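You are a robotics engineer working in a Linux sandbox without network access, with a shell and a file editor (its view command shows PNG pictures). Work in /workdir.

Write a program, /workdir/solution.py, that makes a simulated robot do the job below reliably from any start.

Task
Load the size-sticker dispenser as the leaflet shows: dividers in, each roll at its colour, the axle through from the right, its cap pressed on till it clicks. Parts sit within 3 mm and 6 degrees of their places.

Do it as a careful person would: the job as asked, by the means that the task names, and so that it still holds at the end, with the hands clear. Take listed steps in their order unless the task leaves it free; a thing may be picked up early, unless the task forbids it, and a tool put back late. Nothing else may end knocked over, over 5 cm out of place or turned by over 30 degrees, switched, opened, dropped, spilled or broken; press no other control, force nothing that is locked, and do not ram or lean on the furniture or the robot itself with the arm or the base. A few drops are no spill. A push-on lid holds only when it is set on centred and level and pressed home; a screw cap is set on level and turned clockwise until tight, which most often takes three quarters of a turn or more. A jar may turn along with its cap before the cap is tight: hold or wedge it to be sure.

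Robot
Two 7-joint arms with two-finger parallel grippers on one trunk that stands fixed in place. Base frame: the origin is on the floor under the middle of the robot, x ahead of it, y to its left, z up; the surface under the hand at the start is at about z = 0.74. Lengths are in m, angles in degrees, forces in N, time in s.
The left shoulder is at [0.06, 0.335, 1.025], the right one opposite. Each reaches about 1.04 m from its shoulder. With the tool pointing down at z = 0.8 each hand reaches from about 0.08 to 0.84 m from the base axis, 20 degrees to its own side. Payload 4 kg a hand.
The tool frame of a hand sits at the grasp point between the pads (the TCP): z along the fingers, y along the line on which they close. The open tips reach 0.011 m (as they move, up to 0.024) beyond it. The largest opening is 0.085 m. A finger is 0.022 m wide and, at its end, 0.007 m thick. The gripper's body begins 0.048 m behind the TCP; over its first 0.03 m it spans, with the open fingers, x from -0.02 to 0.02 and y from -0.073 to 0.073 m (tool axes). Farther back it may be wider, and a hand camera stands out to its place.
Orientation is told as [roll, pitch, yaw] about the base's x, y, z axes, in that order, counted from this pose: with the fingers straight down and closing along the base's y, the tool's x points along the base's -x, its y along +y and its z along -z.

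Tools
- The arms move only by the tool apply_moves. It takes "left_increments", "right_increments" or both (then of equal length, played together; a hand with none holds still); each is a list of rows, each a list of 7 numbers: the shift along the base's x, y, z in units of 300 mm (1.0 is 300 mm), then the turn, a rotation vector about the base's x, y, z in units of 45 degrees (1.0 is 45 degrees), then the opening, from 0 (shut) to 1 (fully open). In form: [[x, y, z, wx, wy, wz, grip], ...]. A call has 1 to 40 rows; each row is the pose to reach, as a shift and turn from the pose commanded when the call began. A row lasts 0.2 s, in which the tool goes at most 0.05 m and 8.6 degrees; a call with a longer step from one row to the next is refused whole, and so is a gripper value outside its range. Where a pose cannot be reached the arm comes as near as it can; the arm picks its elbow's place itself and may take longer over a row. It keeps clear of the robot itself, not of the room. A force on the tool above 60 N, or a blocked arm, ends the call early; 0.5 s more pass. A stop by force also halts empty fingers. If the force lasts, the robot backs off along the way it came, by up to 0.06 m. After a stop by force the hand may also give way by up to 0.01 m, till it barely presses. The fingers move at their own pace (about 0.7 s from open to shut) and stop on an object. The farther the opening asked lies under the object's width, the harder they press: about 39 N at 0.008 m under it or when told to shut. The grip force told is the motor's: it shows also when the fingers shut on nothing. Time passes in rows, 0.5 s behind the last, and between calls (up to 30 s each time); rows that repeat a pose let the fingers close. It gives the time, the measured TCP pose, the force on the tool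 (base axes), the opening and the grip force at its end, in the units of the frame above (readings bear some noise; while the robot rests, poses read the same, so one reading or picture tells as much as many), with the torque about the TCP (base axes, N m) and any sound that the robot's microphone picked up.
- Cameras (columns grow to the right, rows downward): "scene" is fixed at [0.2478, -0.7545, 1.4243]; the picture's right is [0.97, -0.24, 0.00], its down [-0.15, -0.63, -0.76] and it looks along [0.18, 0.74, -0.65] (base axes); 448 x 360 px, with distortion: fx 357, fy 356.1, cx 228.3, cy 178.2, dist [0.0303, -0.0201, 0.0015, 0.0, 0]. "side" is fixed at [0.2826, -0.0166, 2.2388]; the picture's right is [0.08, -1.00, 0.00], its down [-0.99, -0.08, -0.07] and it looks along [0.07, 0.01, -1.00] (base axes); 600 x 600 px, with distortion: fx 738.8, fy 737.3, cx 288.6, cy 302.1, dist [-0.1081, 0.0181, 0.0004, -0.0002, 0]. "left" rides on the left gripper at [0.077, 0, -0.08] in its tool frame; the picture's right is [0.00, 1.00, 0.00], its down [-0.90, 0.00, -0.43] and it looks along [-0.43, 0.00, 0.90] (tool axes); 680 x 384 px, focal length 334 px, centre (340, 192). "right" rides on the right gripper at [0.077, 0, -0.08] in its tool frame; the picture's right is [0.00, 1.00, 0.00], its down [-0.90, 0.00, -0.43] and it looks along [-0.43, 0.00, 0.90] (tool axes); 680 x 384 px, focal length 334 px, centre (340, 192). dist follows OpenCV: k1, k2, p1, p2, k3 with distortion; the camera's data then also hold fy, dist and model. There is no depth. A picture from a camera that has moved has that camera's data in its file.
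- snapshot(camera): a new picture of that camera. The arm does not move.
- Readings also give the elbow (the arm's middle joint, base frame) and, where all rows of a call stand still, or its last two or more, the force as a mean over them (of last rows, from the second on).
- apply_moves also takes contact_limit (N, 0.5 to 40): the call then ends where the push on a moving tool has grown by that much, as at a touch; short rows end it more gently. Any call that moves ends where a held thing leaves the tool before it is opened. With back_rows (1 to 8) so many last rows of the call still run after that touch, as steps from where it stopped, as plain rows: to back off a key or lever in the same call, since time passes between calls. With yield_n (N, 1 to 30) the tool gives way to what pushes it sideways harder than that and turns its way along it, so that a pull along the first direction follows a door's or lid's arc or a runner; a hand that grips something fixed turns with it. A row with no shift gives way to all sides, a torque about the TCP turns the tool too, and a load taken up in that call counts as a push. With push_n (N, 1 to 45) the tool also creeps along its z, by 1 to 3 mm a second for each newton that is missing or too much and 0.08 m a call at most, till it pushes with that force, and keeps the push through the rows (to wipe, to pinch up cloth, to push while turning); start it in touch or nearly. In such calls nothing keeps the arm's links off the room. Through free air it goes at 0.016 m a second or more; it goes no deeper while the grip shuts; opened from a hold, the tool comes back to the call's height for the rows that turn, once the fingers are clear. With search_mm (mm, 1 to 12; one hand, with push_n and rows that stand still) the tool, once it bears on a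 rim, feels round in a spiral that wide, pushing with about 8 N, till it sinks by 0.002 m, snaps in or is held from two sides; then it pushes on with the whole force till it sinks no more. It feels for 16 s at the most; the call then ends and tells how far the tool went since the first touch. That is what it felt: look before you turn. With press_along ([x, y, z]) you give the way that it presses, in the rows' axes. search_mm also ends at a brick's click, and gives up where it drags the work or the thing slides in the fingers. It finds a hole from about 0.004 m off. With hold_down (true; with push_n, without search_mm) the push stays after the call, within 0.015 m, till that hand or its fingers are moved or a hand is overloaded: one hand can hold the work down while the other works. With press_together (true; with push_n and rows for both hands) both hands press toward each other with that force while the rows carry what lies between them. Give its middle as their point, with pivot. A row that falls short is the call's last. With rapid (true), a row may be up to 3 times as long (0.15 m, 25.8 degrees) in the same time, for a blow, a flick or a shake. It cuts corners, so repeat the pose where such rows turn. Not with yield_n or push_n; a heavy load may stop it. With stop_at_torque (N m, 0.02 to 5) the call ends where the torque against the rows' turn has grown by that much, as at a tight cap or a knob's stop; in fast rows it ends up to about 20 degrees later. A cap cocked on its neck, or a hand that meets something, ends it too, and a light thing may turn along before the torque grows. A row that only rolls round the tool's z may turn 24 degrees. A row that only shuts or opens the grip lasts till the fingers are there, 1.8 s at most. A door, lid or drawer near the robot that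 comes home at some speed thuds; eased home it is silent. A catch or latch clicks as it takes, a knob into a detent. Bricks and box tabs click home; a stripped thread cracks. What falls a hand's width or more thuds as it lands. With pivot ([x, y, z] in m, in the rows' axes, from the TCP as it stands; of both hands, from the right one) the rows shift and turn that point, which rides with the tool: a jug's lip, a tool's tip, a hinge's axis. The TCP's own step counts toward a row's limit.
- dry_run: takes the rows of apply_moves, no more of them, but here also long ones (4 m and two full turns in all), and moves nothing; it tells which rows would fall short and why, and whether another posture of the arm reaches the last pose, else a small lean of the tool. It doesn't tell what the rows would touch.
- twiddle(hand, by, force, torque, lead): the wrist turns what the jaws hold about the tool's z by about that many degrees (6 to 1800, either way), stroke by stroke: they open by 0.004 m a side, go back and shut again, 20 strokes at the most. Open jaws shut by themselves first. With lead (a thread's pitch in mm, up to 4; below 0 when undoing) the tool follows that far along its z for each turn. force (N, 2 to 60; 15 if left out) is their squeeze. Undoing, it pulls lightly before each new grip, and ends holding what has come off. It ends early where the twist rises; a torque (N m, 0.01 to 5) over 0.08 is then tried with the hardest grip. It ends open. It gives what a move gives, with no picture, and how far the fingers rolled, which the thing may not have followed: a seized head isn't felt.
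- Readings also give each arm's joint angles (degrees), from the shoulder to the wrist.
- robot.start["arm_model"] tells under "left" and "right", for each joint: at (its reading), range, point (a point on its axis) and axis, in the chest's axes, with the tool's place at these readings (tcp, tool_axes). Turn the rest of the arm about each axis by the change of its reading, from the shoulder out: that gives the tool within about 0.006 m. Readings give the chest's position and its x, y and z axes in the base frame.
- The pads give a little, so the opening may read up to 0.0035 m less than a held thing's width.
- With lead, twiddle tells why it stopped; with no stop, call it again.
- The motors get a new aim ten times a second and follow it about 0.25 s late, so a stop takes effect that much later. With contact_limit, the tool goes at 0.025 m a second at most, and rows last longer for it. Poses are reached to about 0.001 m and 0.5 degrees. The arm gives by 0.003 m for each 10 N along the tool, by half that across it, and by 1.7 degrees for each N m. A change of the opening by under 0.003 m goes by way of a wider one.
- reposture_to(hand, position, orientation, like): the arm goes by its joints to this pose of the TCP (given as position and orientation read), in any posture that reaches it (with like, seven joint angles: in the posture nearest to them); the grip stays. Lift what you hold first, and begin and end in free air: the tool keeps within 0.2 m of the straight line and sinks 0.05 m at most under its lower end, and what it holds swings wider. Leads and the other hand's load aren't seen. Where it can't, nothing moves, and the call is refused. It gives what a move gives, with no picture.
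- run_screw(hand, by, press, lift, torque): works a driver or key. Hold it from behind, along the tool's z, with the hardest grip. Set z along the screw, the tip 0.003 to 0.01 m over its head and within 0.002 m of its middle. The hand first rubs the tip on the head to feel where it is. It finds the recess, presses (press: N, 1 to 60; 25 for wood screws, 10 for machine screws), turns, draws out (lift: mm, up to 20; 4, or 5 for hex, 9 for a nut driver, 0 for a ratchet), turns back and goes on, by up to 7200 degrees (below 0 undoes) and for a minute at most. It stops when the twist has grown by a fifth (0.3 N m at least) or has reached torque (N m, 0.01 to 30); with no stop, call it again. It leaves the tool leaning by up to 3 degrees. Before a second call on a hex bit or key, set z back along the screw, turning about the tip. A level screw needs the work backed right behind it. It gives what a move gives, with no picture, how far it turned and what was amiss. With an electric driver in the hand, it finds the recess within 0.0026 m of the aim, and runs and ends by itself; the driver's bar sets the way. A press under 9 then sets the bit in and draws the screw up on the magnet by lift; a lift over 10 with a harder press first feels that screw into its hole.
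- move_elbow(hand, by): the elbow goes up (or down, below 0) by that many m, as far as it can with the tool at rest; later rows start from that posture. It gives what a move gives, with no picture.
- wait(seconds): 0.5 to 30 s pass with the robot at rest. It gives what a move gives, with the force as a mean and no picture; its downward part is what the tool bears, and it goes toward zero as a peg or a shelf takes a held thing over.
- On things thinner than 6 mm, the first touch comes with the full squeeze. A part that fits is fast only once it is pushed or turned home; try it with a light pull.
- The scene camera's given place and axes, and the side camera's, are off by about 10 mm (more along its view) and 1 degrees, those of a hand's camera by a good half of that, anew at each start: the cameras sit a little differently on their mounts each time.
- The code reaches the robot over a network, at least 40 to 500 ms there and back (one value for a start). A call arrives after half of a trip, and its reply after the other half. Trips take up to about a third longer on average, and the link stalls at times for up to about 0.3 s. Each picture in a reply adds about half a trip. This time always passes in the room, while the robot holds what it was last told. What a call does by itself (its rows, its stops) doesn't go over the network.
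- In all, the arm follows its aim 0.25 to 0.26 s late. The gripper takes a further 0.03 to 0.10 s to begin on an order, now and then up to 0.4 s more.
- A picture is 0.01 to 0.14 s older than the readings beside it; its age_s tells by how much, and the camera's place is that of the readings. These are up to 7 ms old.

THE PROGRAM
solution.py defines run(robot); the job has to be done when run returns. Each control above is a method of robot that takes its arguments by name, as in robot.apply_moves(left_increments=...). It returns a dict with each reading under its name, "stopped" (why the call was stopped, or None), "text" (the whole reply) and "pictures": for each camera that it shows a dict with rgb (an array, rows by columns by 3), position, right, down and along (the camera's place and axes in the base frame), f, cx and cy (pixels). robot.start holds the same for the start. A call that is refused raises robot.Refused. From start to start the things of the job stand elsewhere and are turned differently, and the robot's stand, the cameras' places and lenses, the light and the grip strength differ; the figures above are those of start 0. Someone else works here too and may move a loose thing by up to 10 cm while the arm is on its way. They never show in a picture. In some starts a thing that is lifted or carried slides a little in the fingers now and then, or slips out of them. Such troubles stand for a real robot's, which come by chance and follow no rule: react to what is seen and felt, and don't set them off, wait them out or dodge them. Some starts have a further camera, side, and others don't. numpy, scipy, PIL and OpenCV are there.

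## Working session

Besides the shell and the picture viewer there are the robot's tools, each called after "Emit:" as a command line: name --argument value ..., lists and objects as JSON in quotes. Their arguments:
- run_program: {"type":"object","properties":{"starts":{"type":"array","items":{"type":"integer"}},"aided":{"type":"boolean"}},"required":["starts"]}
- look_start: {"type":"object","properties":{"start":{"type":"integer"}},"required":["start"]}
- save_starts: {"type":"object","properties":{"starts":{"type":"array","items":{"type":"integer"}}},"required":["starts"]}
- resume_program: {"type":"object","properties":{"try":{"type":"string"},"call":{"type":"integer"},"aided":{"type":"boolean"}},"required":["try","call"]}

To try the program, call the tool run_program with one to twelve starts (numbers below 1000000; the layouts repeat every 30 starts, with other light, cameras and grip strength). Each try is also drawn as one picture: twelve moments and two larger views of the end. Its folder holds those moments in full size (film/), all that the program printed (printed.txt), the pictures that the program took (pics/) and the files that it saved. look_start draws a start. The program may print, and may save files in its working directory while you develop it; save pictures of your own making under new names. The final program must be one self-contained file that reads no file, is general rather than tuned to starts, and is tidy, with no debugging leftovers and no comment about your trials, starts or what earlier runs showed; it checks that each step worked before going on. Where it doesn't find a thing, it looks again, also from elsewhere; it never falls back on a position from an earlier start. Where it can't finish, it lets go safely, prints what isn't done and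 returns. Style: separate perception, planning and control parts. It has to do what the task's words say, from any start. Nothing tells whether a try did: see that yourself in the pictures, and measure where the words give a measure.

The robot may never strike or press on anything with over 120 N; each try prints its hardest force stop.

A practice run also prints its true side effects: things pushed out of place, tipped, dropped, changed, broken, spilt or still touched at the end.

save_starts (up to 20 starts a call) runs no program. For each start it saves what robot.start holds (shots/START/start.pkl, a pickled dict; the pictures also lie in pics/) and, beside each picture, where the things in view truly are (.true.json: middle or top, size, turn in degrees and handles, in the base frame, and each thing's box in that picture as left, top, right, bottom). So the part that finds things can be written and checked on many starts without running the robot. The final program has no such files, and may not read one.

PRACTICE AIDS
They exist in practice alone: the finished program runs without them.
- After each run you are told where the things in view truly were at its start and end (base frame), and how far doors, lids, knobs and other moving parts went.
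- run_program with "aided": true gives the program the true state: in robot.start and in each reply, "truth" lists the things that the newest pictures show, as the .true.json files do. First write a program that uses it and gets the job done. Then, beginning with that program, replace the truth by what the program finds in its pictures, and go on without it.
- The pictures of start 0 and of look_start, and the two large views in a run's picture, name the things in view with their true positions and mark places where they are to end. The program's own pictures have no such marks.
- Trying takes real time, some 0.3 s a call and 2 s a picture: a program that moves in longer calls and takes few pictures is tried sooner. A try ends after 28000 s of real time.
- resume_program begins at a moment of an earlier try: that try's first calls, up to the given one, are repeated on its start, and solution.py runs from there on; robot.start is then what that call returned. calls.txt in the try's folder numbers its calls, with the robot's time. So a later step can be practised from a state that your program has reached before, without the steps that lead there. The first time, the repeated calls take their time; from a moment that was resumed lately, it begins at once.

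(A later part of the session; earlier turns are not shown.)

```bash
cd /workdir/dev; wc -l p/*.py; cat mk.sh; cat p/00_head.py p/10_geometry.py
```

```text
   20 p/00_head.py
  289 p/10_geometry.py
  526 p/20_perception.py
  301 p/30_planning.py
  299 p/40_control.py
  316 p/50_job.py
 1751 total
#!/bin/bash
cd /workdir/dev; cat p/*.py "$@" > ../solution.py; python3 -c "import ast;ast.parse(open('/workdir/solution.py').read())"; wc -l ../solution.py
"""Loads the size-sticker dispenser: dividers, rolls, axle, cap.

The file goes from geometry and the shapes of the kit through perception, planning and
control to the job that ties them together. Lengths are in m and angles in degrees.
Poses are 4 x 4 matrices, in the base frame unless they are said to be in another.
"""
import collections
import contextlib
import functools
import itertools
import re
from dataclasses import dataclass, replace

import cv2
import numpy as np
from scipy.ndimage import grey_dilation
from scipy.optimize import least_squares
from scipy.sparse import coo_matrix, csgraph
from scipy.spatial.transform import Rotation

# ----------------------------------------------------------------------------------------
# Geometry
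# ----------------------------------------------------------------------------------------

MM = 0.001
X, Y, Z = np.eye(3)
TOOL_DOWN = np.diag([-1.0, 1.0, -1.0])
norm, inverse = np.linalg.norm, np.linalg.inv


def unit(vectors):
    vectors = np.asarray(vectors, float)
    return vectors / np.maximum(norm(vectors, axis=-1, keepdims=True), 1e-12)


def turn(vector):
    """Rotation matrix of a rotation vector in degrees."""
    return Rotation.from_rotvec(np.radians(vector)).as_matrix()


def turn_vector(rotation):
    return np.degrees(Rotation.from_matrix(rotation).as_rotvec())


def angle(a, b):
    return np.degrees(np.arccos(np.clip(unit(a) @ unit(b), -1, 1)))


def shortest_turn(a, b):
    """Rotation vector that takes direction a to direction b."""
    return unit(np.cross(a, b)) * angle(a, b)


def frame(position=(0, 0, 0), rotation=np.eye(3)):
    pose = np.eye(4)
    pose[:3, :3], pose[:3, 3] = rotation, position
    return pose


def shifted(pose, shift):
    return frame(pose[:3, 3] + shift, pose[:3, :3])


def swung(pose, vector, pivot):
    """The pose turned by a rotation vector about a point."""
    rotation = turn(vector)
    return frame(pivot + rotation @ (pose[:3, 3] - pivot), rotation @ pose[:3, :3])


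def place(pose, points):
    return np.asarray(points) @ pose[:3, :3].T + pose[:3, 3]


def distance(a, b):
    return norm(a[:3, 3] - b[:3, 3])


def turn_between(a, b):
    return norm(turn_vector(a[:3, :3] @ b[:3, :3].T))


def attitude(yaw, lean=(0, 0, 0)):
    """Axes of a tool that points down, is turned by yaw and then leaned."""
    return turn(lean) @ turn(yaw * Z) @ TOOL_DOWN


def yaw_and_lean(tool):
    lean = shortest_turn(-Z, tool[:3, 2])
    closing = turn(-lean) @ tool[:3, 1]
    return np.degrees(np.arctan2(-closing[0], closing[1])), lean


def upright(axis):
    """Axes with y along the given axis and z as near to up as can be."""
    y = unit(axis)
    x = unit(np.cross(y, Z)) if abs(y[2]) < 0.9999 else X
    return np.column_stack([x, y, np.cross(x, y)])


class Prism:
    """A convex outline in x and z (counter-clockwise, mm), drawn out along y."""

    def __init__(self, outline, y_from, y_to):
        outline = np.array(outline, float) * MM
        self.rings = [np.insert(outline, 1, y * MM, axis=1) for y in sorted((y_from, y_to))]
        self.corners = np.vstack(self.rings)
        self.middle = self.corners.mean(axis=0)
        sides = np.roll(self.rings[0], -1, axis=0) - self.rings[0]
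        self.directions = np.vstack([unit(sides), Y])
        self.normals = np.vstack([unit(np.cross(Y, sides)), -Y, Y])
        self.offsets = (self.corners @ self.normals.T).max(axis=0)

    @classmethod
    def cylinder(cls, radius, y_from, y_to, sides):
        around = np.arange(sides) * 2 * np.pi / sides
        return cls(radius * np.c_[np.cos(around), np.sin(around)], y_from, y_to)

    @classmethod
    def box(cls, xs, ys, zs):
        return cls([(xs[0], zs[0]), (xs[1], zs[0]), (xs[1], zs[1]), (xs[0], zs[1])], *ys)

    def edges(self):
        """Each edge as its two ends and the normals of the two faces that meet there."""
        count = len(self.rings[0])
        for i in range(count):
            yield self.rings[0][i], self.rings[1][i], self.normals[i], self.normals[(i - 1) % count]
            for ring, end in zip(self.rings, (-Y, Y)):
                yield ring[i], ring[(i + 1) % count], self.normals[i], end

    def heights(self, points):
        """How far the points lie outside each face."""
        return points @ self.normals.T - self.offsets


class Shape:
    """A rigid body made of prisms, with points spread along all its edges."""

    def __init__(self, *prisms, spacing=6 * MM, creased=False):
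        self.prisms, self.creased = prisms, creased
        self.corners = np.vstack([prism.corners for prism in prisms])
        rows = []
        for prism in prisms:
            for start, end, first, second in prism.edges():
                count = int(np.ceil(norm(end - start) / spacing - 0.1))
                for share in (np.arange(count) + 0.5) / max(count, 1):
                    rows.append((start + share * (end - start), (end - start) / count,
                                 first, second, prism.middle))
        self.points, self.spans, self.first_face, self.second_face, self.middles = (
            np.array(column) for column in zip(*rows))

    def faces_seen(self, eyes):
        """For each eye (in the shape's frame) and edge point, how many of its faces show."""
        return sum((eyes @ faces.T > (faces * self.points).sum(axis=1)).astype(np.int8)
                   for faces in (self.first_face, self.second_face))


@dataclass(frozen=True, eq=False)
class Thing:
    shape: Shape
    pose: np.ndarray
    colour: str = None

    def at(self, pose):
        return Thing(self.shape, pose, self.colour)

    @property
    def centre(self):
        return place(self.pose, self.shape.corners.mean(axis=0))

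    def corners(self):
        return [place(self.pose, prism.corners) for prism in self.shape.prisms]

    def bounds(self):
        """The lowest and the highest coordinates of each prism."""
        return np.array([(corners.min(axis=0), corners.max(axis=0)) for corners in self.corners])

    @property
    def bottom(self):
        return self.bounds[:, 0, 2].min()


def carried(things, pose):
    """Things that are given in the frame of the pose."""
    return [thing.at(pose @ thing.pose) for thing in things]


def gap(some, others, enough=30 * MM):
    """The least gap between two groups of things, up to enough; below 0 where they overlap."""
    least = enough
    for a, b in itertools.product(some, others):
        apart = np.maximum(a.bounds[:, None, 0] - b.bounds[:, 1], b.bounds[:, 0] - a.bounds[:, None, 1])
        for i, j in np.argwhere(apart.max(axis=2) < least):
            first, second = a.shape.prisms[i], b.shape.prisms[j]
            to_a, to_b = a.pose[:3, :3].T, b.pose[:3, :3].T
            across = np.cross((first.directions @ to_a)[:, None], second.directions @ to_b)
            axes = np.vstack([first.normals @ to_a, second.normals @ to_b,
                              unit(across[norm(across, axis=2) > 0.01])])
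            p, q = a.corners[i] @ axes.T, b.corners[j] @ axes.T
            least = min(least, max((p.min(axis=0) - q.max(axis=0)).max(),
                                   (q.min(axis=0) - p.max(axis=0)).max()))
    return least


def relief(things, spots, margin):
    """The height of the things over each spot (x, y), with a margin all round them."""
    heights = np.full(spots.shape[:-1], -10.0)
    for thing in things:
        for prism, (low, high) in zip(thing.shape.prisms, thing.bounds):
            near = ((spots > low[:2] - margin) & (spots < high[:2] + margin)).all(axis=-1)
            normals = prism.normals @ thing.pose[:3, :3].T + 1e-9
            offsets = prism.offsets + normals @ thing.pose[:3, 3] + margin
            limits = (offsets - spots[near] @ normals[:, :2].T) / normals[:, 2]
            top, bottom = limits[:, normals[:, 2] > 0].min(axis=1), limits[:, normals[:, 2] < 0].max(axis=1)
            heights[near] = np.maximum(heights[near], np.where(top > bottom, top, -10))
    return heights


def hidden(points, eye, things, margin=0.7 * MM):
    """Which points lie in or behind one of the things, seen from eye."""
    result = np.zeros(len(points), bool)
    for thing in things:
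        to_local = inverse(thing.pose)
        for prism in thing.shape.prisms:
            start = prism.heights(place(to_local, eye)) - margin
            fall = start - prism.heights(place(to_local, points)) + margin + 1e-12
            enters = np.where(fall > 0, start / fall, 0).max(axis=1)
            result |= enters < np.where(fall < 0, start / fall, 1).min(axis=1)
    return result


# ----------------------------------------------------------------------------------------
# The kit and the robot
#
# Each part's frame has y along the axle's line and z up when the part is in its place.
# The dispenser's frame lies in the middle of that line, with the labels towards -x.
# ----------------------------------------------------------------------------------------

DIVIDER = Shape(Prism([(-38, -30), (38, -30), (38, 14), (16, 48), (-16, 48), (-38, 14)], -2, 2),
                creased=True)
ROLL = Shape(Prism.cylinder(28, -12.5, 12.5, sides=32))
CAP = Shape(Prism.cylinder(10.8, -9.5, 9.5, sides=32), spacing=3 * MM)  # its bore opens to -y
AXLE = Shape(Prism.cylinder(10.8, -19.6, -0.4, sides=24), Prism.cylinder(4, -2, 210, sides=16))

END_PLATE = [(-42, -30), (42, -30), (42, 2), (16, 22), (-16, 22), (-42, 2)]
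WALLS = Shape(
    Prism(END_PLATE, -98, -94),
    Prism(END_PLATE, 94, 98),
    Prism([(12, -30), (42, -30), (42, -10), (30, -10), (12, -28)], -94, 94),
    Prism([(-42, -30), (-12, -30), (-12, -28), (-30, -10), (-42, -10)], -94, 94))
DISPENSER = Shape(Prism.box((-68, 50), (-104, 104), (-38, -30)), *WALLS.prisms)
AXLE_HEIGHT = 38 * MM                   # of the axle's line over the board
AXLE_LENGTH = 210 * MM                  # from the knob to the tip
CAP_SEAT = 108.5 * MM                   # from the dispenser's middle to the pressed cap's
HALF_SPAN = 98 * MM                     # from the dispenser's middle to an end plate's outside
PITCH = 32 * MM
SLOTS = np.arange(-2, 3) * PITCH
BAYS = np.arange(2.5, -3, -1) * PITCH   # from the left, as the leaflet fills them
LABELS = Shape(*(Prism.box((-65, -45), (y - 14, y + 14), (-30.21, -30.2)) for y in BAYS / MM),
               spacing=4 * MM)
LABEL_CENTRES = np.array([prism.middle for prism in LABELS.prisms])

# What holds each part at first, in a frame on the board below the part's.
HOLDERS = {
    DIVIDER: Shape(Prism.box((-25, 25), (-39, 39), (0, 20))),
    ROLL: Shape(*(Prism.box(xs, (-35, 35), (0, 7)) for xs in ((-22, -16), (16, 22)))),
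    AXLE: Shape(*(Prism.box((-11, 11), ys, (0, 20)) for ys in ((22, 38), (162, 178)))),
    CAP: Shape(Prism.box((-12, 12), (-11, 11), (0, 3)))}

BOARD_THICKNESS = 9 * MM
TABLE_HEIGHT = 0.74
SLAB = Shape(Prism.box((0, 2000), (-2000, 2000), (-100, 0)), spacing=1)
LEAFLET_STAND = Shape(Prism([(0, 0), (250, 0), (250, 300), (150, 300)], -300, 300), spacing=1)

FULL_OPENING = 85 * MM
UPPER_ARM, FOREARM, WRIST_LENGTH = 0.4208, 0.3143, 0.3095
SHOULDERS = {"left": np.array([0.06, 0.335, 1.025]), "right": np.array([0.06, -0.335, 1.025])}
OTHER_SIDE = {"left": "right", "right": "left"}


def finger_reach(opening):
    """How far the finger tips stand out beyond the TCP."""
    return np.sqrt(0.05715 ** 2 - (opening / 2 - 0.0055) ** 2) - 0.0330


@functools.cache
def fingers(opening):
    """The two fingers with their links, in the tool's frame."""
    half, tip = opening / 2 / MM, finger_reach(opening) / MM
    sections = [(11, half, half + 7, tip - 6, tip),
                (11, half, half + 12, tip - 42, tip - 6),
                (14, half, half + 31, tip - 55, tip - 42),
                (19, 0, 63 + half / 4, -90, tip - 60)]
    return Shape(*(Prism.box((-width, width), (side * inner, side * outer), (back, front))
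                   for width, inner, outer, back, front in sections for side in (-1, 1)),
                 spacing=3 * MM)


# The gripper's body, the hand's camera and the wrist, in the tool's frame.
HAND_BODY = Shape(*(Prism.box(*box) for box in [
    ((-20, 20), (-42, 42), (-100, -48)), ((-37, 37), (-37, 37), (-220, -100)),
    ((63, 97), (-16, 16), (-113, -83)), ((-55, -30), (-25, 25), (-119, -84)),
    ((35, 80), (-50, 50), (-167, -137)), ((-45, 45), (-45, 45), (-350, -220))]), spacing=10 * MM)


def hand_parts(opening):
    return [Thing(fingers(round(opening, 3)), np.eye(4)), Thing(HAND_BODY, np.eye(4))]
```

```bash
cd /workdir/dev; cat p/20_perception.py
```

```text
# ----------------------------------------------------------------------------------------
# Perception
# ----------------------------------------------------------------------------------------

BOARD_RGB = np.array([0.35, 0.50, 0.46], np.float32)
HUES = {"red": 2, "orange": 29, "yellow": 50, "green": 137, "blue": 217, "purple": 269}
SHADING = {"white": 0.0, "grey": 0.85}      # share of a change in brightness that is no edge


def ramp(values, zero, one):
    return np.clip((values - zero) / (one - zero), 0, 1)


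def sample(image, pixels):
    """The image's values at the pixels, and 0 outside it."""
    flat = pixels.reshape(-1, 2).astype(np.float32)
    rows = np.pad(flat, ((0, -len(flat) % 256 + 256), (0, 0))).reshape(-1, 256, 2)
    values = cv2.remap(image, rows, None, cv2.INTER_LINEAR).reshape(-1, *image.shape[2:])
    return values[:len(flat)].reshape(*pixels.shape[:-1], *image.shape[2:])


def likeness(rgb, colour):
    """From 0 to 1, how well each pixel fits a colour of the kit."""
    hue, saturation, value = cv2.split(cv2.cvtColor(rgb, cv2.COLOR_RGB2HSV))
    if colour == "board":
        return ramp(abs(hue - 166), 20, 13) * ramp(abs(saturation - 0.33), 0.16, 0.11)
    if colour == "white":
        bluish = (rgb[..., 2] - rgb[..., 0]) / np.maximum(value, 0.01)
        neutral = np.maximum(ramp(bluish, 0.11, 0.06), ramp(value, 0.7, 0.8))
        return ramp(saturation, 0.27, 0.2) * ramp(value, 0.3, 0.42) * neutral
    if colour == "grey":
        return ramp(saturation, 0.25, 0.17)
    if colour == "vivid":
        return ramp(saturation, 0.2, 0.35) * ramp(abs(hue - 166), 10, 20) * ramp(value, 0.3, 0.4)
    off = abs((hue - HUES[colour] + 180) % 360 - 180)
    least = 0.4 if colour == "orange" else 0.22             # the wood is a pale orange
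    return ramp(off, 12, 8) * ramp(saturation, least, least + 0.1) * ramp(value, 0.1, 0.2)


class Camera:
    """How a camera sits on its hand: as it is told, and the error that calibration finds."""

    def __init__(self, picture, tool):
        axes = np.column_stack([picture[name] for name in ("right", "down", "along")])
        self.told = inverse(tool) @ frame(picture["position"], Rotation.from_matrix(axes).as_matrix())
        self.set_error(np.zeros(6))

    def set_error(self, error):
        self.error, self.mount = error, self.told @ frame(error[:3], turn(error[3:]))


class View:
    """A picture of a hand's camera, white-balanced on the board."""

    def __init__(self, picture, camera, tool, opening):
        self.camera, self.tool, self.likenesses = camera, tool, {}
        self.focal = picture["f"]
        self.principal = np.array([picture["cx"], picture["cy"]]) - 0.5
        rgb = cv2.GaussianBlur(picture["rgb"].astype(np.float32) / 255, (0, 0), 0.6)
        hue, saturation, value = cv2.split(cv2.cvtColor(rgb, cv2.COLOR_RGB2HSV))
        greenish = (abs(hue - 160) < 35) & (saturation > 0.15) & (value > 0.15)
        self.rgb = rgb * (BOARD_RGB / np.median(rgb[greenish], axis=0) if greenish.any() else 1)
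        self.unblocked = 1 - self.silhouette([Thing(fingers(round(opening, 3)), tool)], grow=4)

    @property
    def pose(self):
        return self.tool @ self.camera.mount

    @property
    def eye(self):
        return self.pose[:3, 3]

    def project(self, points):
        local = place(inverse(self.pose), points)
        return self.principal + self.focal * local[..., :2] / np.maximum(local[..., 2:], 5 * MM)

    def on_level(self, pixels, height):
        """Where the pixels' rays meet that height."""
        rays = np.c_[(pixels - self.principal) / self.focal, np.ones(len(pixels))] @ self.pose[:3, :3].T
        return self.eye + rays * ((height - self.eye[2]) / np.minimum(rays[:, 2], -0.05))[:, None]

    def shows(self, points):
        return sample(self.unblocked, self.project(points)) > 0.99

    def silhouette(self, things, grow=0):
        mask = np.zeros(self.rgb.shape[:2], np.uint8)
        for thing in things:
            for prism in thing.shape.prisms:
                pixels = self.project(place(thing.pose, prism.corners))
                cv2.fillConvexPoly(mask, cv2.convexHull(np.round(pixels).astype(np.int32)), 1)
        return cv2.dilate(mask, np.ones((2 * grow + 1,) * 2, np.uint8)).astype(np.float32)

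    def likeness(self, colour):
        if colour not in self.likenesses:
            self.likenesses[colour] = likeness(self.rgb, colour)
        return self.likenesses[colour]

    def outline(self, thing, others):
        """Indices of the thing's edge points that show in this picture."""
        shape = thing.shape
        faces = shape.faces_seen(place(inverse(thing.pose), self.eye))
        index = np.flatnonzero(faces >= 1 if shape.creased else faces == 1)
        index = index[self.shows(place(thing.pose, shape.points[index]))]
        points = place(thing.pose, shape.points[index])
        return index[~(hidden(points, self.eye, others) | hidden(points, self.eye, [thing], -0.3 * MM))]

    def edges(self, thing, index, reach):
        """The picture's strongest edge within reach (px) of each of those edge points.

        Gives the pixels, the normals, which point into the thing, and whether one was found.
        """
        shape = thing.shape
        pixels, ahead, middles = (self.project(place(thing.pose, points[index])) for points in
                                  (shape.points, shape.points + shape.spans, shape.middles))
        along = unit(ahead - pixels)
        normals = along[:, ::-1] * (1, -1)
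        normals *= np.where(((middles - pixels) * normals).sum(axis=1) < 0, -1, 1)[:, None]
        steps = np.arange(-reach - 1, reach + 1.01, 0.5)
        line = pixels[:, None] + steps[:, None] * normals[:, None]
        profile = sum(sample(self.rgb, line + side * along[:, None]) for side in (-1, 0, 1)) / 3
        profile -= SHADING.get(thing.colour, 0.4) * profile.mean(axis=2, keepdims=True)
        slope, steps = norm(profile[:, 2:] - profile[:, :-2], axis=2), steps[1:-1]
        inside, outside = (sample(self.likeness(thing.colour), line[:, 1:-1] + side * normals[:, None])
                           for side in (1.5, -1.5))
        odds = (0.1 + inside * (1 - 0.7 * outside)) * np.exp(-0.5 * (steps / reach) ** 2)
        best = np.argmax(np.sqrt(slope) * odds, axis=1)
        for _ in range(2):
            best = np.clip(best, 1, len(steps) - 2)
            best += np.argmax([slope[np.arange(len(best)), best + side] for side in (-1, 0, 1)], axis=0) - 1
        best = np.clip(best, 1, len(steps) - 2)
        before, peak, after = (slope[np.arange(len(best)), best + side] for side in (-1, 0, 1))
        found = (peak > 0.015) & (peak > 0.97 * np.maximum(before, after))
        found &= norm(ahead - pixels, axis=1) > 1
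        nudge = np.clip((before - after) / np.minimum(before - 2 * peak + after, -1e-6) / 2, -1, 1)
        return pixels + (steps[best] + nudge / 2)[:, None] * normals, normals, found


FREE = np.array([3 * MM] * 3 + [5.0] * 3)           # how far a fit may shift and turn a thing
LEVEL, SLIDING, LENGTHWISE, CROSSWISE, SINKING = FREE * np.maximum(1e-4, [
    (1, 1, 1, 0, 0, 1), (1, 1, 0, 0, 0, 1), (0, 1, 0, 0, 0, 0), (1, 0, 1, 1, 1, 1), (0, 0, 1, 0, 0, 0)])
SURE, DOUBTFUL = 0.6, 0.4                           # support to take a fit at once, or at all
MOUNT_PLAY = np.array([5 * MM] * 3 + [0.6] * 3)


def adjust(thing, matches, freedom, cameras=()):
    """Moves the thing, and the given cameras, till its points meet their pixels.

    Each match is a view, points in the thing's frame, their pixels and the picture
    directions along which a miss counts.
    """
    def moved(steps):
        for camera, values in zip(cameras, steps[6:].reshape(-1, 6)):
            camera.set_error(values * MOUNT_PLAY)
        change = steps[:6] * freedom
        return shifted(swung(thing.pose, change[3:], thing.centre), change[:3])

    def misses(steps):
        pose = moved(steps)
        return np.concatenate([((view.project(place(pose, points)) - pixels) * ways).sum(axis=1)
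                               for view, points, pixels, ways in matches] + [0.3 * steps])

    start = np.concatenate([np.zeros(6)] + [camera.error / MOUNT_PLAY for camera in cameras])
    fit = least_squares(misses, start, loss="soft_l1", f_scale=0.3, max_nfev=25, xtol=1e-4)
    return thing.at(moved(fit.x))


def refine(thing, views, others, freedom=FREE, cameras=(), reaches=(4, 3, 2, 1.5)):
    """Fits a thing that is roughly placed to the edges in the views."""
    for reach in reaches:
        matches = []
        for view in views:
            index = view.outline(thing, others)
            pixels, normals, found = view.edges(thing, index, reach)
            matches.append((view, thing.shape.points[index[found]], pixels[found], normals[found]))
        thing = adjust(thing, matches, freedom, cameras)
    return thing


def support(thing, views, others):
    """The share of the thing's visible outline that the views bear out, from 0 to 1."""
    met, expected = 0, 10
    for view in views:
        index = view.outline(thing, others)
        tolerance = max(1.2, 0.7 * MM * view.focal / norm(thing.centre - view.eye))
        pixels, normals, found = view.edges(thing, index, tolerance + 0.8)
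        found &= norm(pixels - view.project(place(thing.pose, thing.shape.points[index])), axis=1) < tolerance
        met += (found * sample(view.likeness(thing.colour), pixels + 2 * normals)).sum()
        expected += len(index)
    return float(met / expected)


def label_spots(view, height):
    """Patches of a label's size and colour, each as its colour, pixel and place."""
    spots = []
    for colour in HUES:
        mask = (view.likeness(colour) * view.unblocked > 0.5).astype(np.uint8)
        for contour in cv2.findContours(mask, cv2.RETR_EXTERNAL, cv2.CHAIN_APPROX_NONE)[0]:
            rim = view.on_level(contour[:, 0].astype(float), height)[:, :2] / MM
            middle, sides, _ = cv2.minAreaRect(rim.astype(np.float32))
            if 14 < min(sides) < 24 and 22 < max(sides) < 32:
                spot = np.append(np.array(middle) * MM, height)
                spots.append((colour, view.project(spot), spot))
    return spots


def find_labels(view, height, colours=None):
    """The dispenser's rough pose from its row of labels, and the spot seen for each bay.

    Without the colours' order all six labels must show; with it, three will do.
    """
    spots, best = label_spots(view, height), None
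    for first, last in itertools.permutations(spots, 2):
        bays = [colours.index(spot[0]) for spot in (first, last)] if colours else [0, 5]
        gap = first[2] - last[2]
        if bays[0] >= bays[1] or gap[1] < 0 or abs(norm(gap) / PITCH / np.diff(bays) - 1) > 0.1:
            continue
        axes = upright(gap)
        pose = frame((first[2] + last[2]) / 2 - axes @ LABEL_CENTRES[bays].mean(axis=0), axes)
        seen = {bay: spot for bay, centre in enumerate(place(pose, LABEL_CENTRES)) for spot in spots
                if norm(spot[2] - centre) < 5 * MM and (not colours or spot[0] == colours[bay])}
        if len({spot[0] for spot in seen.values()}) >= (3 if colours else 6):
            best = max(best or (pose, seen), (pose, seen), key=lambda found: len(found[1]))
    return best


def calibrate(pose, views, colours, cameras):
    """Finds the dispenser's pose together with how each camera really sits on its hand."""
    matches = []
    for view in views:
        found = find_labels(view, place(pose, LABEL_CENTRES)[0, 2], colours)
        for bay, spot in (found[1] if found else {}).items():
            matches.append((view, LABEL_CENTRES[[bay, bay]], spot[1], np.eye(2) / 3))
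    labels = adjust(Thing(LABELS, pose, "vivid"), matches, LEVEL * (5, 5, 5, 1, 1, 1), cameras)
    return refine(labels, views, [Thing(WALLS, labels.pose)], LEVEL, cameras, reaches=(3, 2, 1.5, 1.5))


class Search:
    """Looks for a part of known shape and colour in any pose, by its outline in several views."""

    def __init__(self, part, views, floor, known):
        self.part, self.views, self.floor = part, views, floor
        self.middle = part.shape.corners.mean(axis=0)
        self.random = np.random.default_rng(0)
        self.evidence = [self.weigh(view, known) for view in views]

    def weigh(self, view, known):
        """For each pixel from -1 (the part is not there) over 0 (can't tell) to 1."""
        colour = self.part.colour
        evidence = (2 * view.likeness(colour) - 1) * view.unblocked
        unexplained = evidence * (1 - view.silhouette(known, grow=1))
        if colour in HUES:
            alike = [thing for thing in known if thing.colour in (colour, "vivid")]
            return np.maximum(unexplained, evidence * (1 - view.silhouette(alike, grow=1)))
        # Pale parts can be told only against the board, not against the table.
        board = cv2.erode((view.likeness("board") > 0.8).astype(np.uint8), np.ones((5, 5), np.uint8))
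        if board.any():
            cv2.fillConvexPoly(board, cv2.convexHull(cv2.findNonZero(board)), 1)
        return unexplained * board

    def likely_centres(self, count):
        """Points drawn where many views show the part's colour."""
        points = [np.zeros((0, 3))]
        blurred = [cv2.GaussianBlur(evidence, (0, 0), 1.5) for evidence in self.evidence]
        for view, evidence in zip(self.views, blurred):
            pixels = np.argwhere(evidence > 0.3)[:, ::-1]
            if len(pixels):
                heights = self.floor + self.random.exponential(0.035, 4 * count) - 5 * MM
                points.append(view.on_level(self.random.choice(pixels, 4 * count), heights))
        points = np.vstack(points)
        if not len(points):
            return points
        votes = sum(sample(evidence, view.project(points)) for view, evidence in zip(self.views, blurred))
        odds = np.exp(votes.astype(float))
        return self.random.choice(points, count, p=odds / odds.sum())

    def scores(self, rotations, centres, blur):
        """How well each pose fills its outline with the colour and leaves it outside."""
        shape, total = self.part.shape, np.zeros(len(centres))
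        origins = centres - rotations @ self.middle
        triples = np.stack([shape.points, shape.points + shape.spans, shape.middles], axis=1)
        for view, evidence in zip(self.views, self.evidence):
            evidence = cv2.GaussianBlur(evidence, (0, 0), blur)
            shown = np.flatnonzero(view.shows(centres))
            eyes = np.einsum("nij,ni->nj", rotations[shown], view.eye - origins[shown])
            which, index = np.nonzero(shape.faces_seen(eyes) == 1)
            which = shown[which]
            placed = triples[index] @ rotations[which].transpose(0, 2, 1) + origins[which, None]
            pixels, ahead, middles = view.project(placed).transpose(1, 0, 2)
            lengths, inward = norm(ahead - pixels, axis=1), middles - pixels
            across = unit(ahead - pixels)[:, ::-1] * (1, -1)
            across *= (blur + 1) * np.sign((across * inward).sum(axis=1))[:, None]
            fit = (sample(evidence, pixels + across) - 0.6 * sample(evidence, pixels - across)
                   + 0.4 * sample(evidence, pixels + 0.4 * inward))
            total += (np.bincount(which, fit * lengths, len(centres))
                      / (np.bincount(which, lengths, len(centres)) + 1))
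        return total

    def climb(self, rotations, centres, resting, effort):
        """The best poses after random steps from these, in which the worst drop out."""
        def scored(rotations, centres, blur):
            corners = self.part.shape.corners - self.middle
            lowest = self.floor - (rotations[:, 2] @ corners.T).min(axis=1)
            least, most = (0, 10 * MM) if resting else (-BOARD_THICKNESS, 0.1)
            centres[:, 2] = np.clip(centres[:, 2], lowest + least, lowest + most)
            return self.scores(rotations, centres, blur)

        scores = scored(rotations, centres, 3)
        spread = np.array([10 * MM] * 3 + [0 if resting else 20] * 2 + [20])
        for count, step in zip(np.geomspace(5 * effort, 3, effort).astype(int), np.geomspace(1, 0.06, effort)):
            keep, tries = np.argsort(-scores)[:count], 25 * effort // count + 1
            sizes = step * self.random.uniform(0.2, 1.3, (count, tries, 1)) * (np.arange(tries) > 0)[:, None]
            moves = (self.random.normal(size=(count, tries, 6)) * sizes * spread).reshape(-1, 6)
            rotations = turn(moves[:, 3:]) @ np.repeat(rotations[keep], tries, axis=0)
            centres = np.repeat(centres[keep], tries, axis=0) + moves[:, :3]
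            scores = scored(rotations, centres, 0.7 + 2.3 * step).reshape(count, tries)
            best = np.arange(count) * tries + scores.argmax(axis=1)
            rotations, centres, scores = rotations[best], centres[best], scores.max(axis=1)
        return [self.part.at(frame(centre - rotation @ self.middle, rotation))
                for rotation, centre in zip(rotations, centres)]

    def resting(self, tipped):
        """Candidates on the board or a holder, standing as in the dispenser or tipped flat."""
        centres = self.likely_centres(1000)
        if not len(centres):
            return []
        rotations = turn(Z * self.random.uniform(0, 360, (len(centres), 1))) @ turn(90 * tipped * X)
        return self.climb(rotations, centres, resting=True, effort=12)

    def tumbled(self):
        """Candidates that lean on something or lie on top of it."""
        centres = self.likely_centres(4000)
        if not len(centres):
            return []
        rotations = Rotation.random(len(centres), random_state=self.random).as_matrix()
        return self.climb(rotations, centres, resting=False, effort=26)


def settle_ends(axle, views, others):
    """The axle at the best place along its own line and the best way round."""
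    reverse = swung(axle.pose, 180 * axle.pose[:3, 2], place(axle.pose, (AXLE_LENGTH / 2 - 10 * MM) * Y))
    tries = [axle.at(pose @ frame(y * MM * Y)) for pose in (axle.pose, reverse) for y in range(-48, 49, 3)]
    return refine(max(tries, key=lambda part: support(part, views, others)), views, others)


def bore_sign(cap, views):
    """Above 0 if the bore shows at the cap's -y end or a smooth face at the other; 0 if neither."""
    disc = np.array([(x, 0, z) for x in range(-6, 7) for z in range(-6, 7) if np.hypot(x, z) < 6.5]) * MM
    shading = np.c_[disc[:, ::2], np.ones(len(disc))]
    total = 0.0
    for view, end in itertools.product(views, (-1, 1)):
        face = place(cap.pose, disc + end * 10 * MM * Y)
        pixels, slant = view.project(face), angle(view.eye - face.mean(axis=0), end * cap.pose[:3, 1])
        if slant < 60 and sample(view.likeness("red") * view.unblocked, pixels).mean() > 0.6:
            red = np.log(sample(view.rgb, pixels)[:, 0] + 0.02)
            roughness = np.std(red - shading @ np.linalg.lstsq(shading, red, rcond=None)[0])
            total -= end * np.clip(np.log(roughness / 0.04), -1, 1)
    return total


def find_held(part, views, others):
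    """The axle or cap in the fingers as the views show it, or None; it may have slid or sagged."""
    freedom, sags = (CROSSWISE, np.arange(0, 12, 1.5)) if len(views) > 1 else (SINKING, [0])
    across = unit(np.cross(Z, part.pose[:3, 1]))
    tries = [part.at(shifted(swung(part.pose, sag * across, part.pose[:3, 3]), -slide * Z))
             for sag in sags for slide in np.arange(0, 13, 3) * MM]
    tries.sort(key=lambda guess: -support(guess, views, others))
    fits = [refine(guess, views, others, freedom) for guess in [part] + tries[:4]]
    values = [support(fit, views, others) for fit in fits]
    if max(values) < DOUBTFUL:
        return None
    pose = fits[np.argmax(values)].pose
    return part.at(frame(pose[:3, 3], turn(shortest_turn(part.pose[:3, 1], pose[:3, 1])) @ part.pose[:3, :3]))


class Bench:
    """What is known of the dispenser, the parts and the board."""

    GRID = np.moveaxis(np.mgrid[0.1:0.9:0.004, -0.9:0.7:0.004], 0, -1)

    def __init__(self, labels, colours):
        self.labels, self.colours = labels, colours
        self.floor = labels.pose[2, 3] - AXLE_HEIGHT
        self.kit = {f"{colour} roll": Thing(ROLL, None, colour) for colour in colours}
        self.kit |= {f"divider {i + 1}": Thing(DIVIDER, None, "white") for i in range(len(SLOTS))}
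        self.kit |= {"axle": Thing(AXLE, None, "grey"), "cap": Thing(CAP, None, "red")}
        self.parts = {}                 # those of the kit whose pose is known
        self.holders = {}
        self.board = self.bare = None

    @property
    def dispenser(self):
        return Thing(DISPENSER, self.labels.pose)

    def along_axle(self, y):
        return self.labels.pose @ frame(y * Y)

    def seats(self, part):
        """The poses in the dispenser at which the part may end."""
        if part.shape is ROLL:
            return [self.along_axle(BAYS[self.colours.index(part.colour)])]
        return [self.along_axle(y) for y in {DIVIDER: SLOTS, AXLE: [-HALF_SPAN], CAP: [CAP_SEAT]}[part.shape]]

    @staticmethod
    def sits_at(part, seat):
        local = inverse(seat) @ part.pose
        axis = abs(local[1, 1]) if part.shape in (DIVIDER, ROLL) else local[1, 1]
        level = min(axis, local[2, 2]) if part.shape is DIVIDER else axis
        return norm(local[:3, 3]) < 2.8 * MM and level > np.cos(np.radians(5.5))

    def is_seated(self, name):
        part = self.parts.get(name)
        return part is not None and any(self.sits_at(part, seat) for seat in self.seats(part))

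    def free_seats(self, name):
        """The part's seats that no other part is in the way of, the farthest first."""
        part = self.parts[name]
        others = [other for key, other in self.parts.items() if key != name and not self.is_seated(key)]
        taken = [other for key, other in self.parts.items() if key != name and other.shape is part.shape]
        seats = [seat for seat in self.seats(part) if gap([part.at(seat)], others, 0) > -2 * MM
                 and not any(self.sits_at(other, seat) for other in taken)]
        return sorted(seats, key=lambda seat: -distance(seat, part.pose))

    def things(self, but=None):
        """Everything known that stands on the board."""
        return [self.dispenser, *self.holders.values(),
                *(part for name, part in self.parts.items() if name != but)]

    def ground(self):
        """The table, the board and the leaflet's stand, which begins a little behind the board."""
        table = Thing(SLAB, frame((self.floor - BOARD_THICKNESS) * Z))
        if self.board is None:
            return [table]
        for behind in np.arange(10, 100, 2) * MM:
            stand = Thing(LEAFLET_STAND, self.board.pose @ frame((self.board.shape.corners.max(axis=0) + behind) * X))
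            if gap([stand], self.parts.values(), 0) > -2 * MM:
                break
        return [table, self.board, stand]

    def map_board(self, views):
        """Finds the board's outline and how far each point on it is from anything not bare."""
        points = np.insert(self.GRID, 2, self.floor, axis=2)
        votes = sum(sample(view.likeness("board") * view.unblocked, view.project(points)) for view in views)
        bare = cv2.morphologyEx((votes > 0.7).astype(np.uint8), cv2.MORPH_OPEN, np.ones((3, 3), np.uint8))
        self.bare = cv2.distanceTransform(bare, cv2.DIST_L2, 3) * 4 * MM
        contours = cv2.findContours(bare, cv2.RETR_EXTERNAL, cv2.CHAIN_APPROX_SIMPLE)[0]
        rim = self.GRID[tuple(max(contours, key=cv2.contourArea)[:, 0, ::-1].T)]
        middle, sides, yaw = cv2.minAreaRect((rim / MM).astype(np.float32))
        quarters = round(yaw / 90)
        depth, width = np.roll(sides, quarters) / 2 + 2
        shape = Shape(Prism.box((-depth, depth), (-width, width), (-BOARD_THICKNESS / MM, 0)), spacing=1)
        self.board = Thing(shape, frame([*np.array(middle) * MM, self.floor], turn((yaw - 90 * quarters) * Z)))

    def level_at(self, point):
        """The height of the board or, beside it, of the table."""
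        beside = self.board.shape.prisms[0].heights(place(inverse(self.board.pose), [*point[:2], self.floor]))
        return self.floor - BOARD_THICKNESS * (beside.max() > 10 * MM)

    def room(self, points):
        """How far the bare board reaches round each of these points."""
        return sample(self.bare, (points[..., 1::-1] - self.GRID[0, 0, ::-1]) / (4 * MM))

    def track_dispenser(self, views, slack):
        """Follows the loose dispenser and what sits in it, if its labels show a move of more than slack."""
        seated = [name for name in self.parts if self.is_seated(name)]
        height = self.labels.centre[2]
        rough = [found[0] for view in views if (found := find_labels(view, height, self.colours))]

        def parts_with(pose):
            change = pose @ inverse(self.labels.pose)
            return {name: part.at(change @ part.pose) if name in seated else part
                    for name, part in self.parts.items()}

        for pose in rough and [self.labels.pose, *rough]:
            covers = [Thing(WALLS, pose), *parts_with(pose).values()]
            labels = refine(self.labels.at(pose), views, covers, SLIDING)
            if support(labels, views, covers) > SURE:
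                if abs(labels.bounds - self.labels.bounds).max() > slack:
                    self.parts, self.labels = parts_with(labels.pose), labels
                return

    def locate(self, name, views):
        """Finds a part in the views, first where it was; one that does not show counts as lost."""
        last, kind = self.parts.pop(name, None), self.kit[name]
        known, covers = list(self.parts.values()), self.things()
        alike = self.dispenser if kind.shape is AXLE else self.labels
        search = functools.cache(lambda: Search(kind, views, self.floor, known + [alike]))
        stages = [lambda: self.on_line(kind, views, covers),
                  lambda: [last] if last else [],
                  lambda: [kind.at(seat) for seat in self.seats(kind)],
                  lambda: search().resting(False) + ([] if kind.shape is AXLE else search().resting(True)),
                  lambda: search().tumbled()]
        best = DOUBTFUL
        for stage in stages:
            # Little shows of a part on the axle's line, but there it can only move one way.
            freedom, weight = (LENGTHWISE, 1.5) if stage is stages[0] else (FREE, 1)
            for candidate in stage():
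                fit = refine(candidate, views, covers, freedom)
                if kind.shape is AXLE and freedom is FREE and support(fit, views, covers) > DOUBTFUL / 2:
                    fit = settle_ends(fit, views, covers)
                value = weight * support(fit, views, covers)
                if value > best and self.is_possible(fit, known):
                    self.parts[name], best = fit, value
            if best > SURE:
                break
        return best

    def on_line(self, kind, views, covers):
        """The likeliest pose, if any, of the axle or cap on the axle's line."""
        travel = {AXLE: np.arange(0, -200, -3), CAP: np.arange(-3, 18, 2)}.get(kind.shape, ())
        tries = [kind.at(self.seats(kind)[0] @ frame(out * MM * Y)) for out in travel]
        return sorted(tries, key=lambda part: support(part, views, covers))[-1:]

    def note_holders(self):
        """Takes it that the parts outside the dispenser lie in their holders."""
        for name, part in self.parts.items():
            if not self.is_seated(name):
                below = frame([*part.pose[:2, 3], self.floor], upright(part.pose[:3, 1] * (1, 1, 0)))
                self.holders[name] = Thing(HOLDERS[part.shape], below)

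    def is_possible(self, part, known):
        """A part is on the board or lies on the table close by, and not within another part."""
        solid = [other for other in known if AXLE not in (other.shape, part.shape)]
        beyond = abs(place(inverse(self.board.pose), part.centre)) - self.board.shape.corners.max(axis=0)
        height = part.bottom - self.floor + BOARD_THICKNESS
        return (beyond[1] < 60 * MM and -4 * MM < height < (0.1 if beyond[:2].max() < 20 * MM else 5 * MM)
                and gap([part], solid, 0) > -3 * MM)
```

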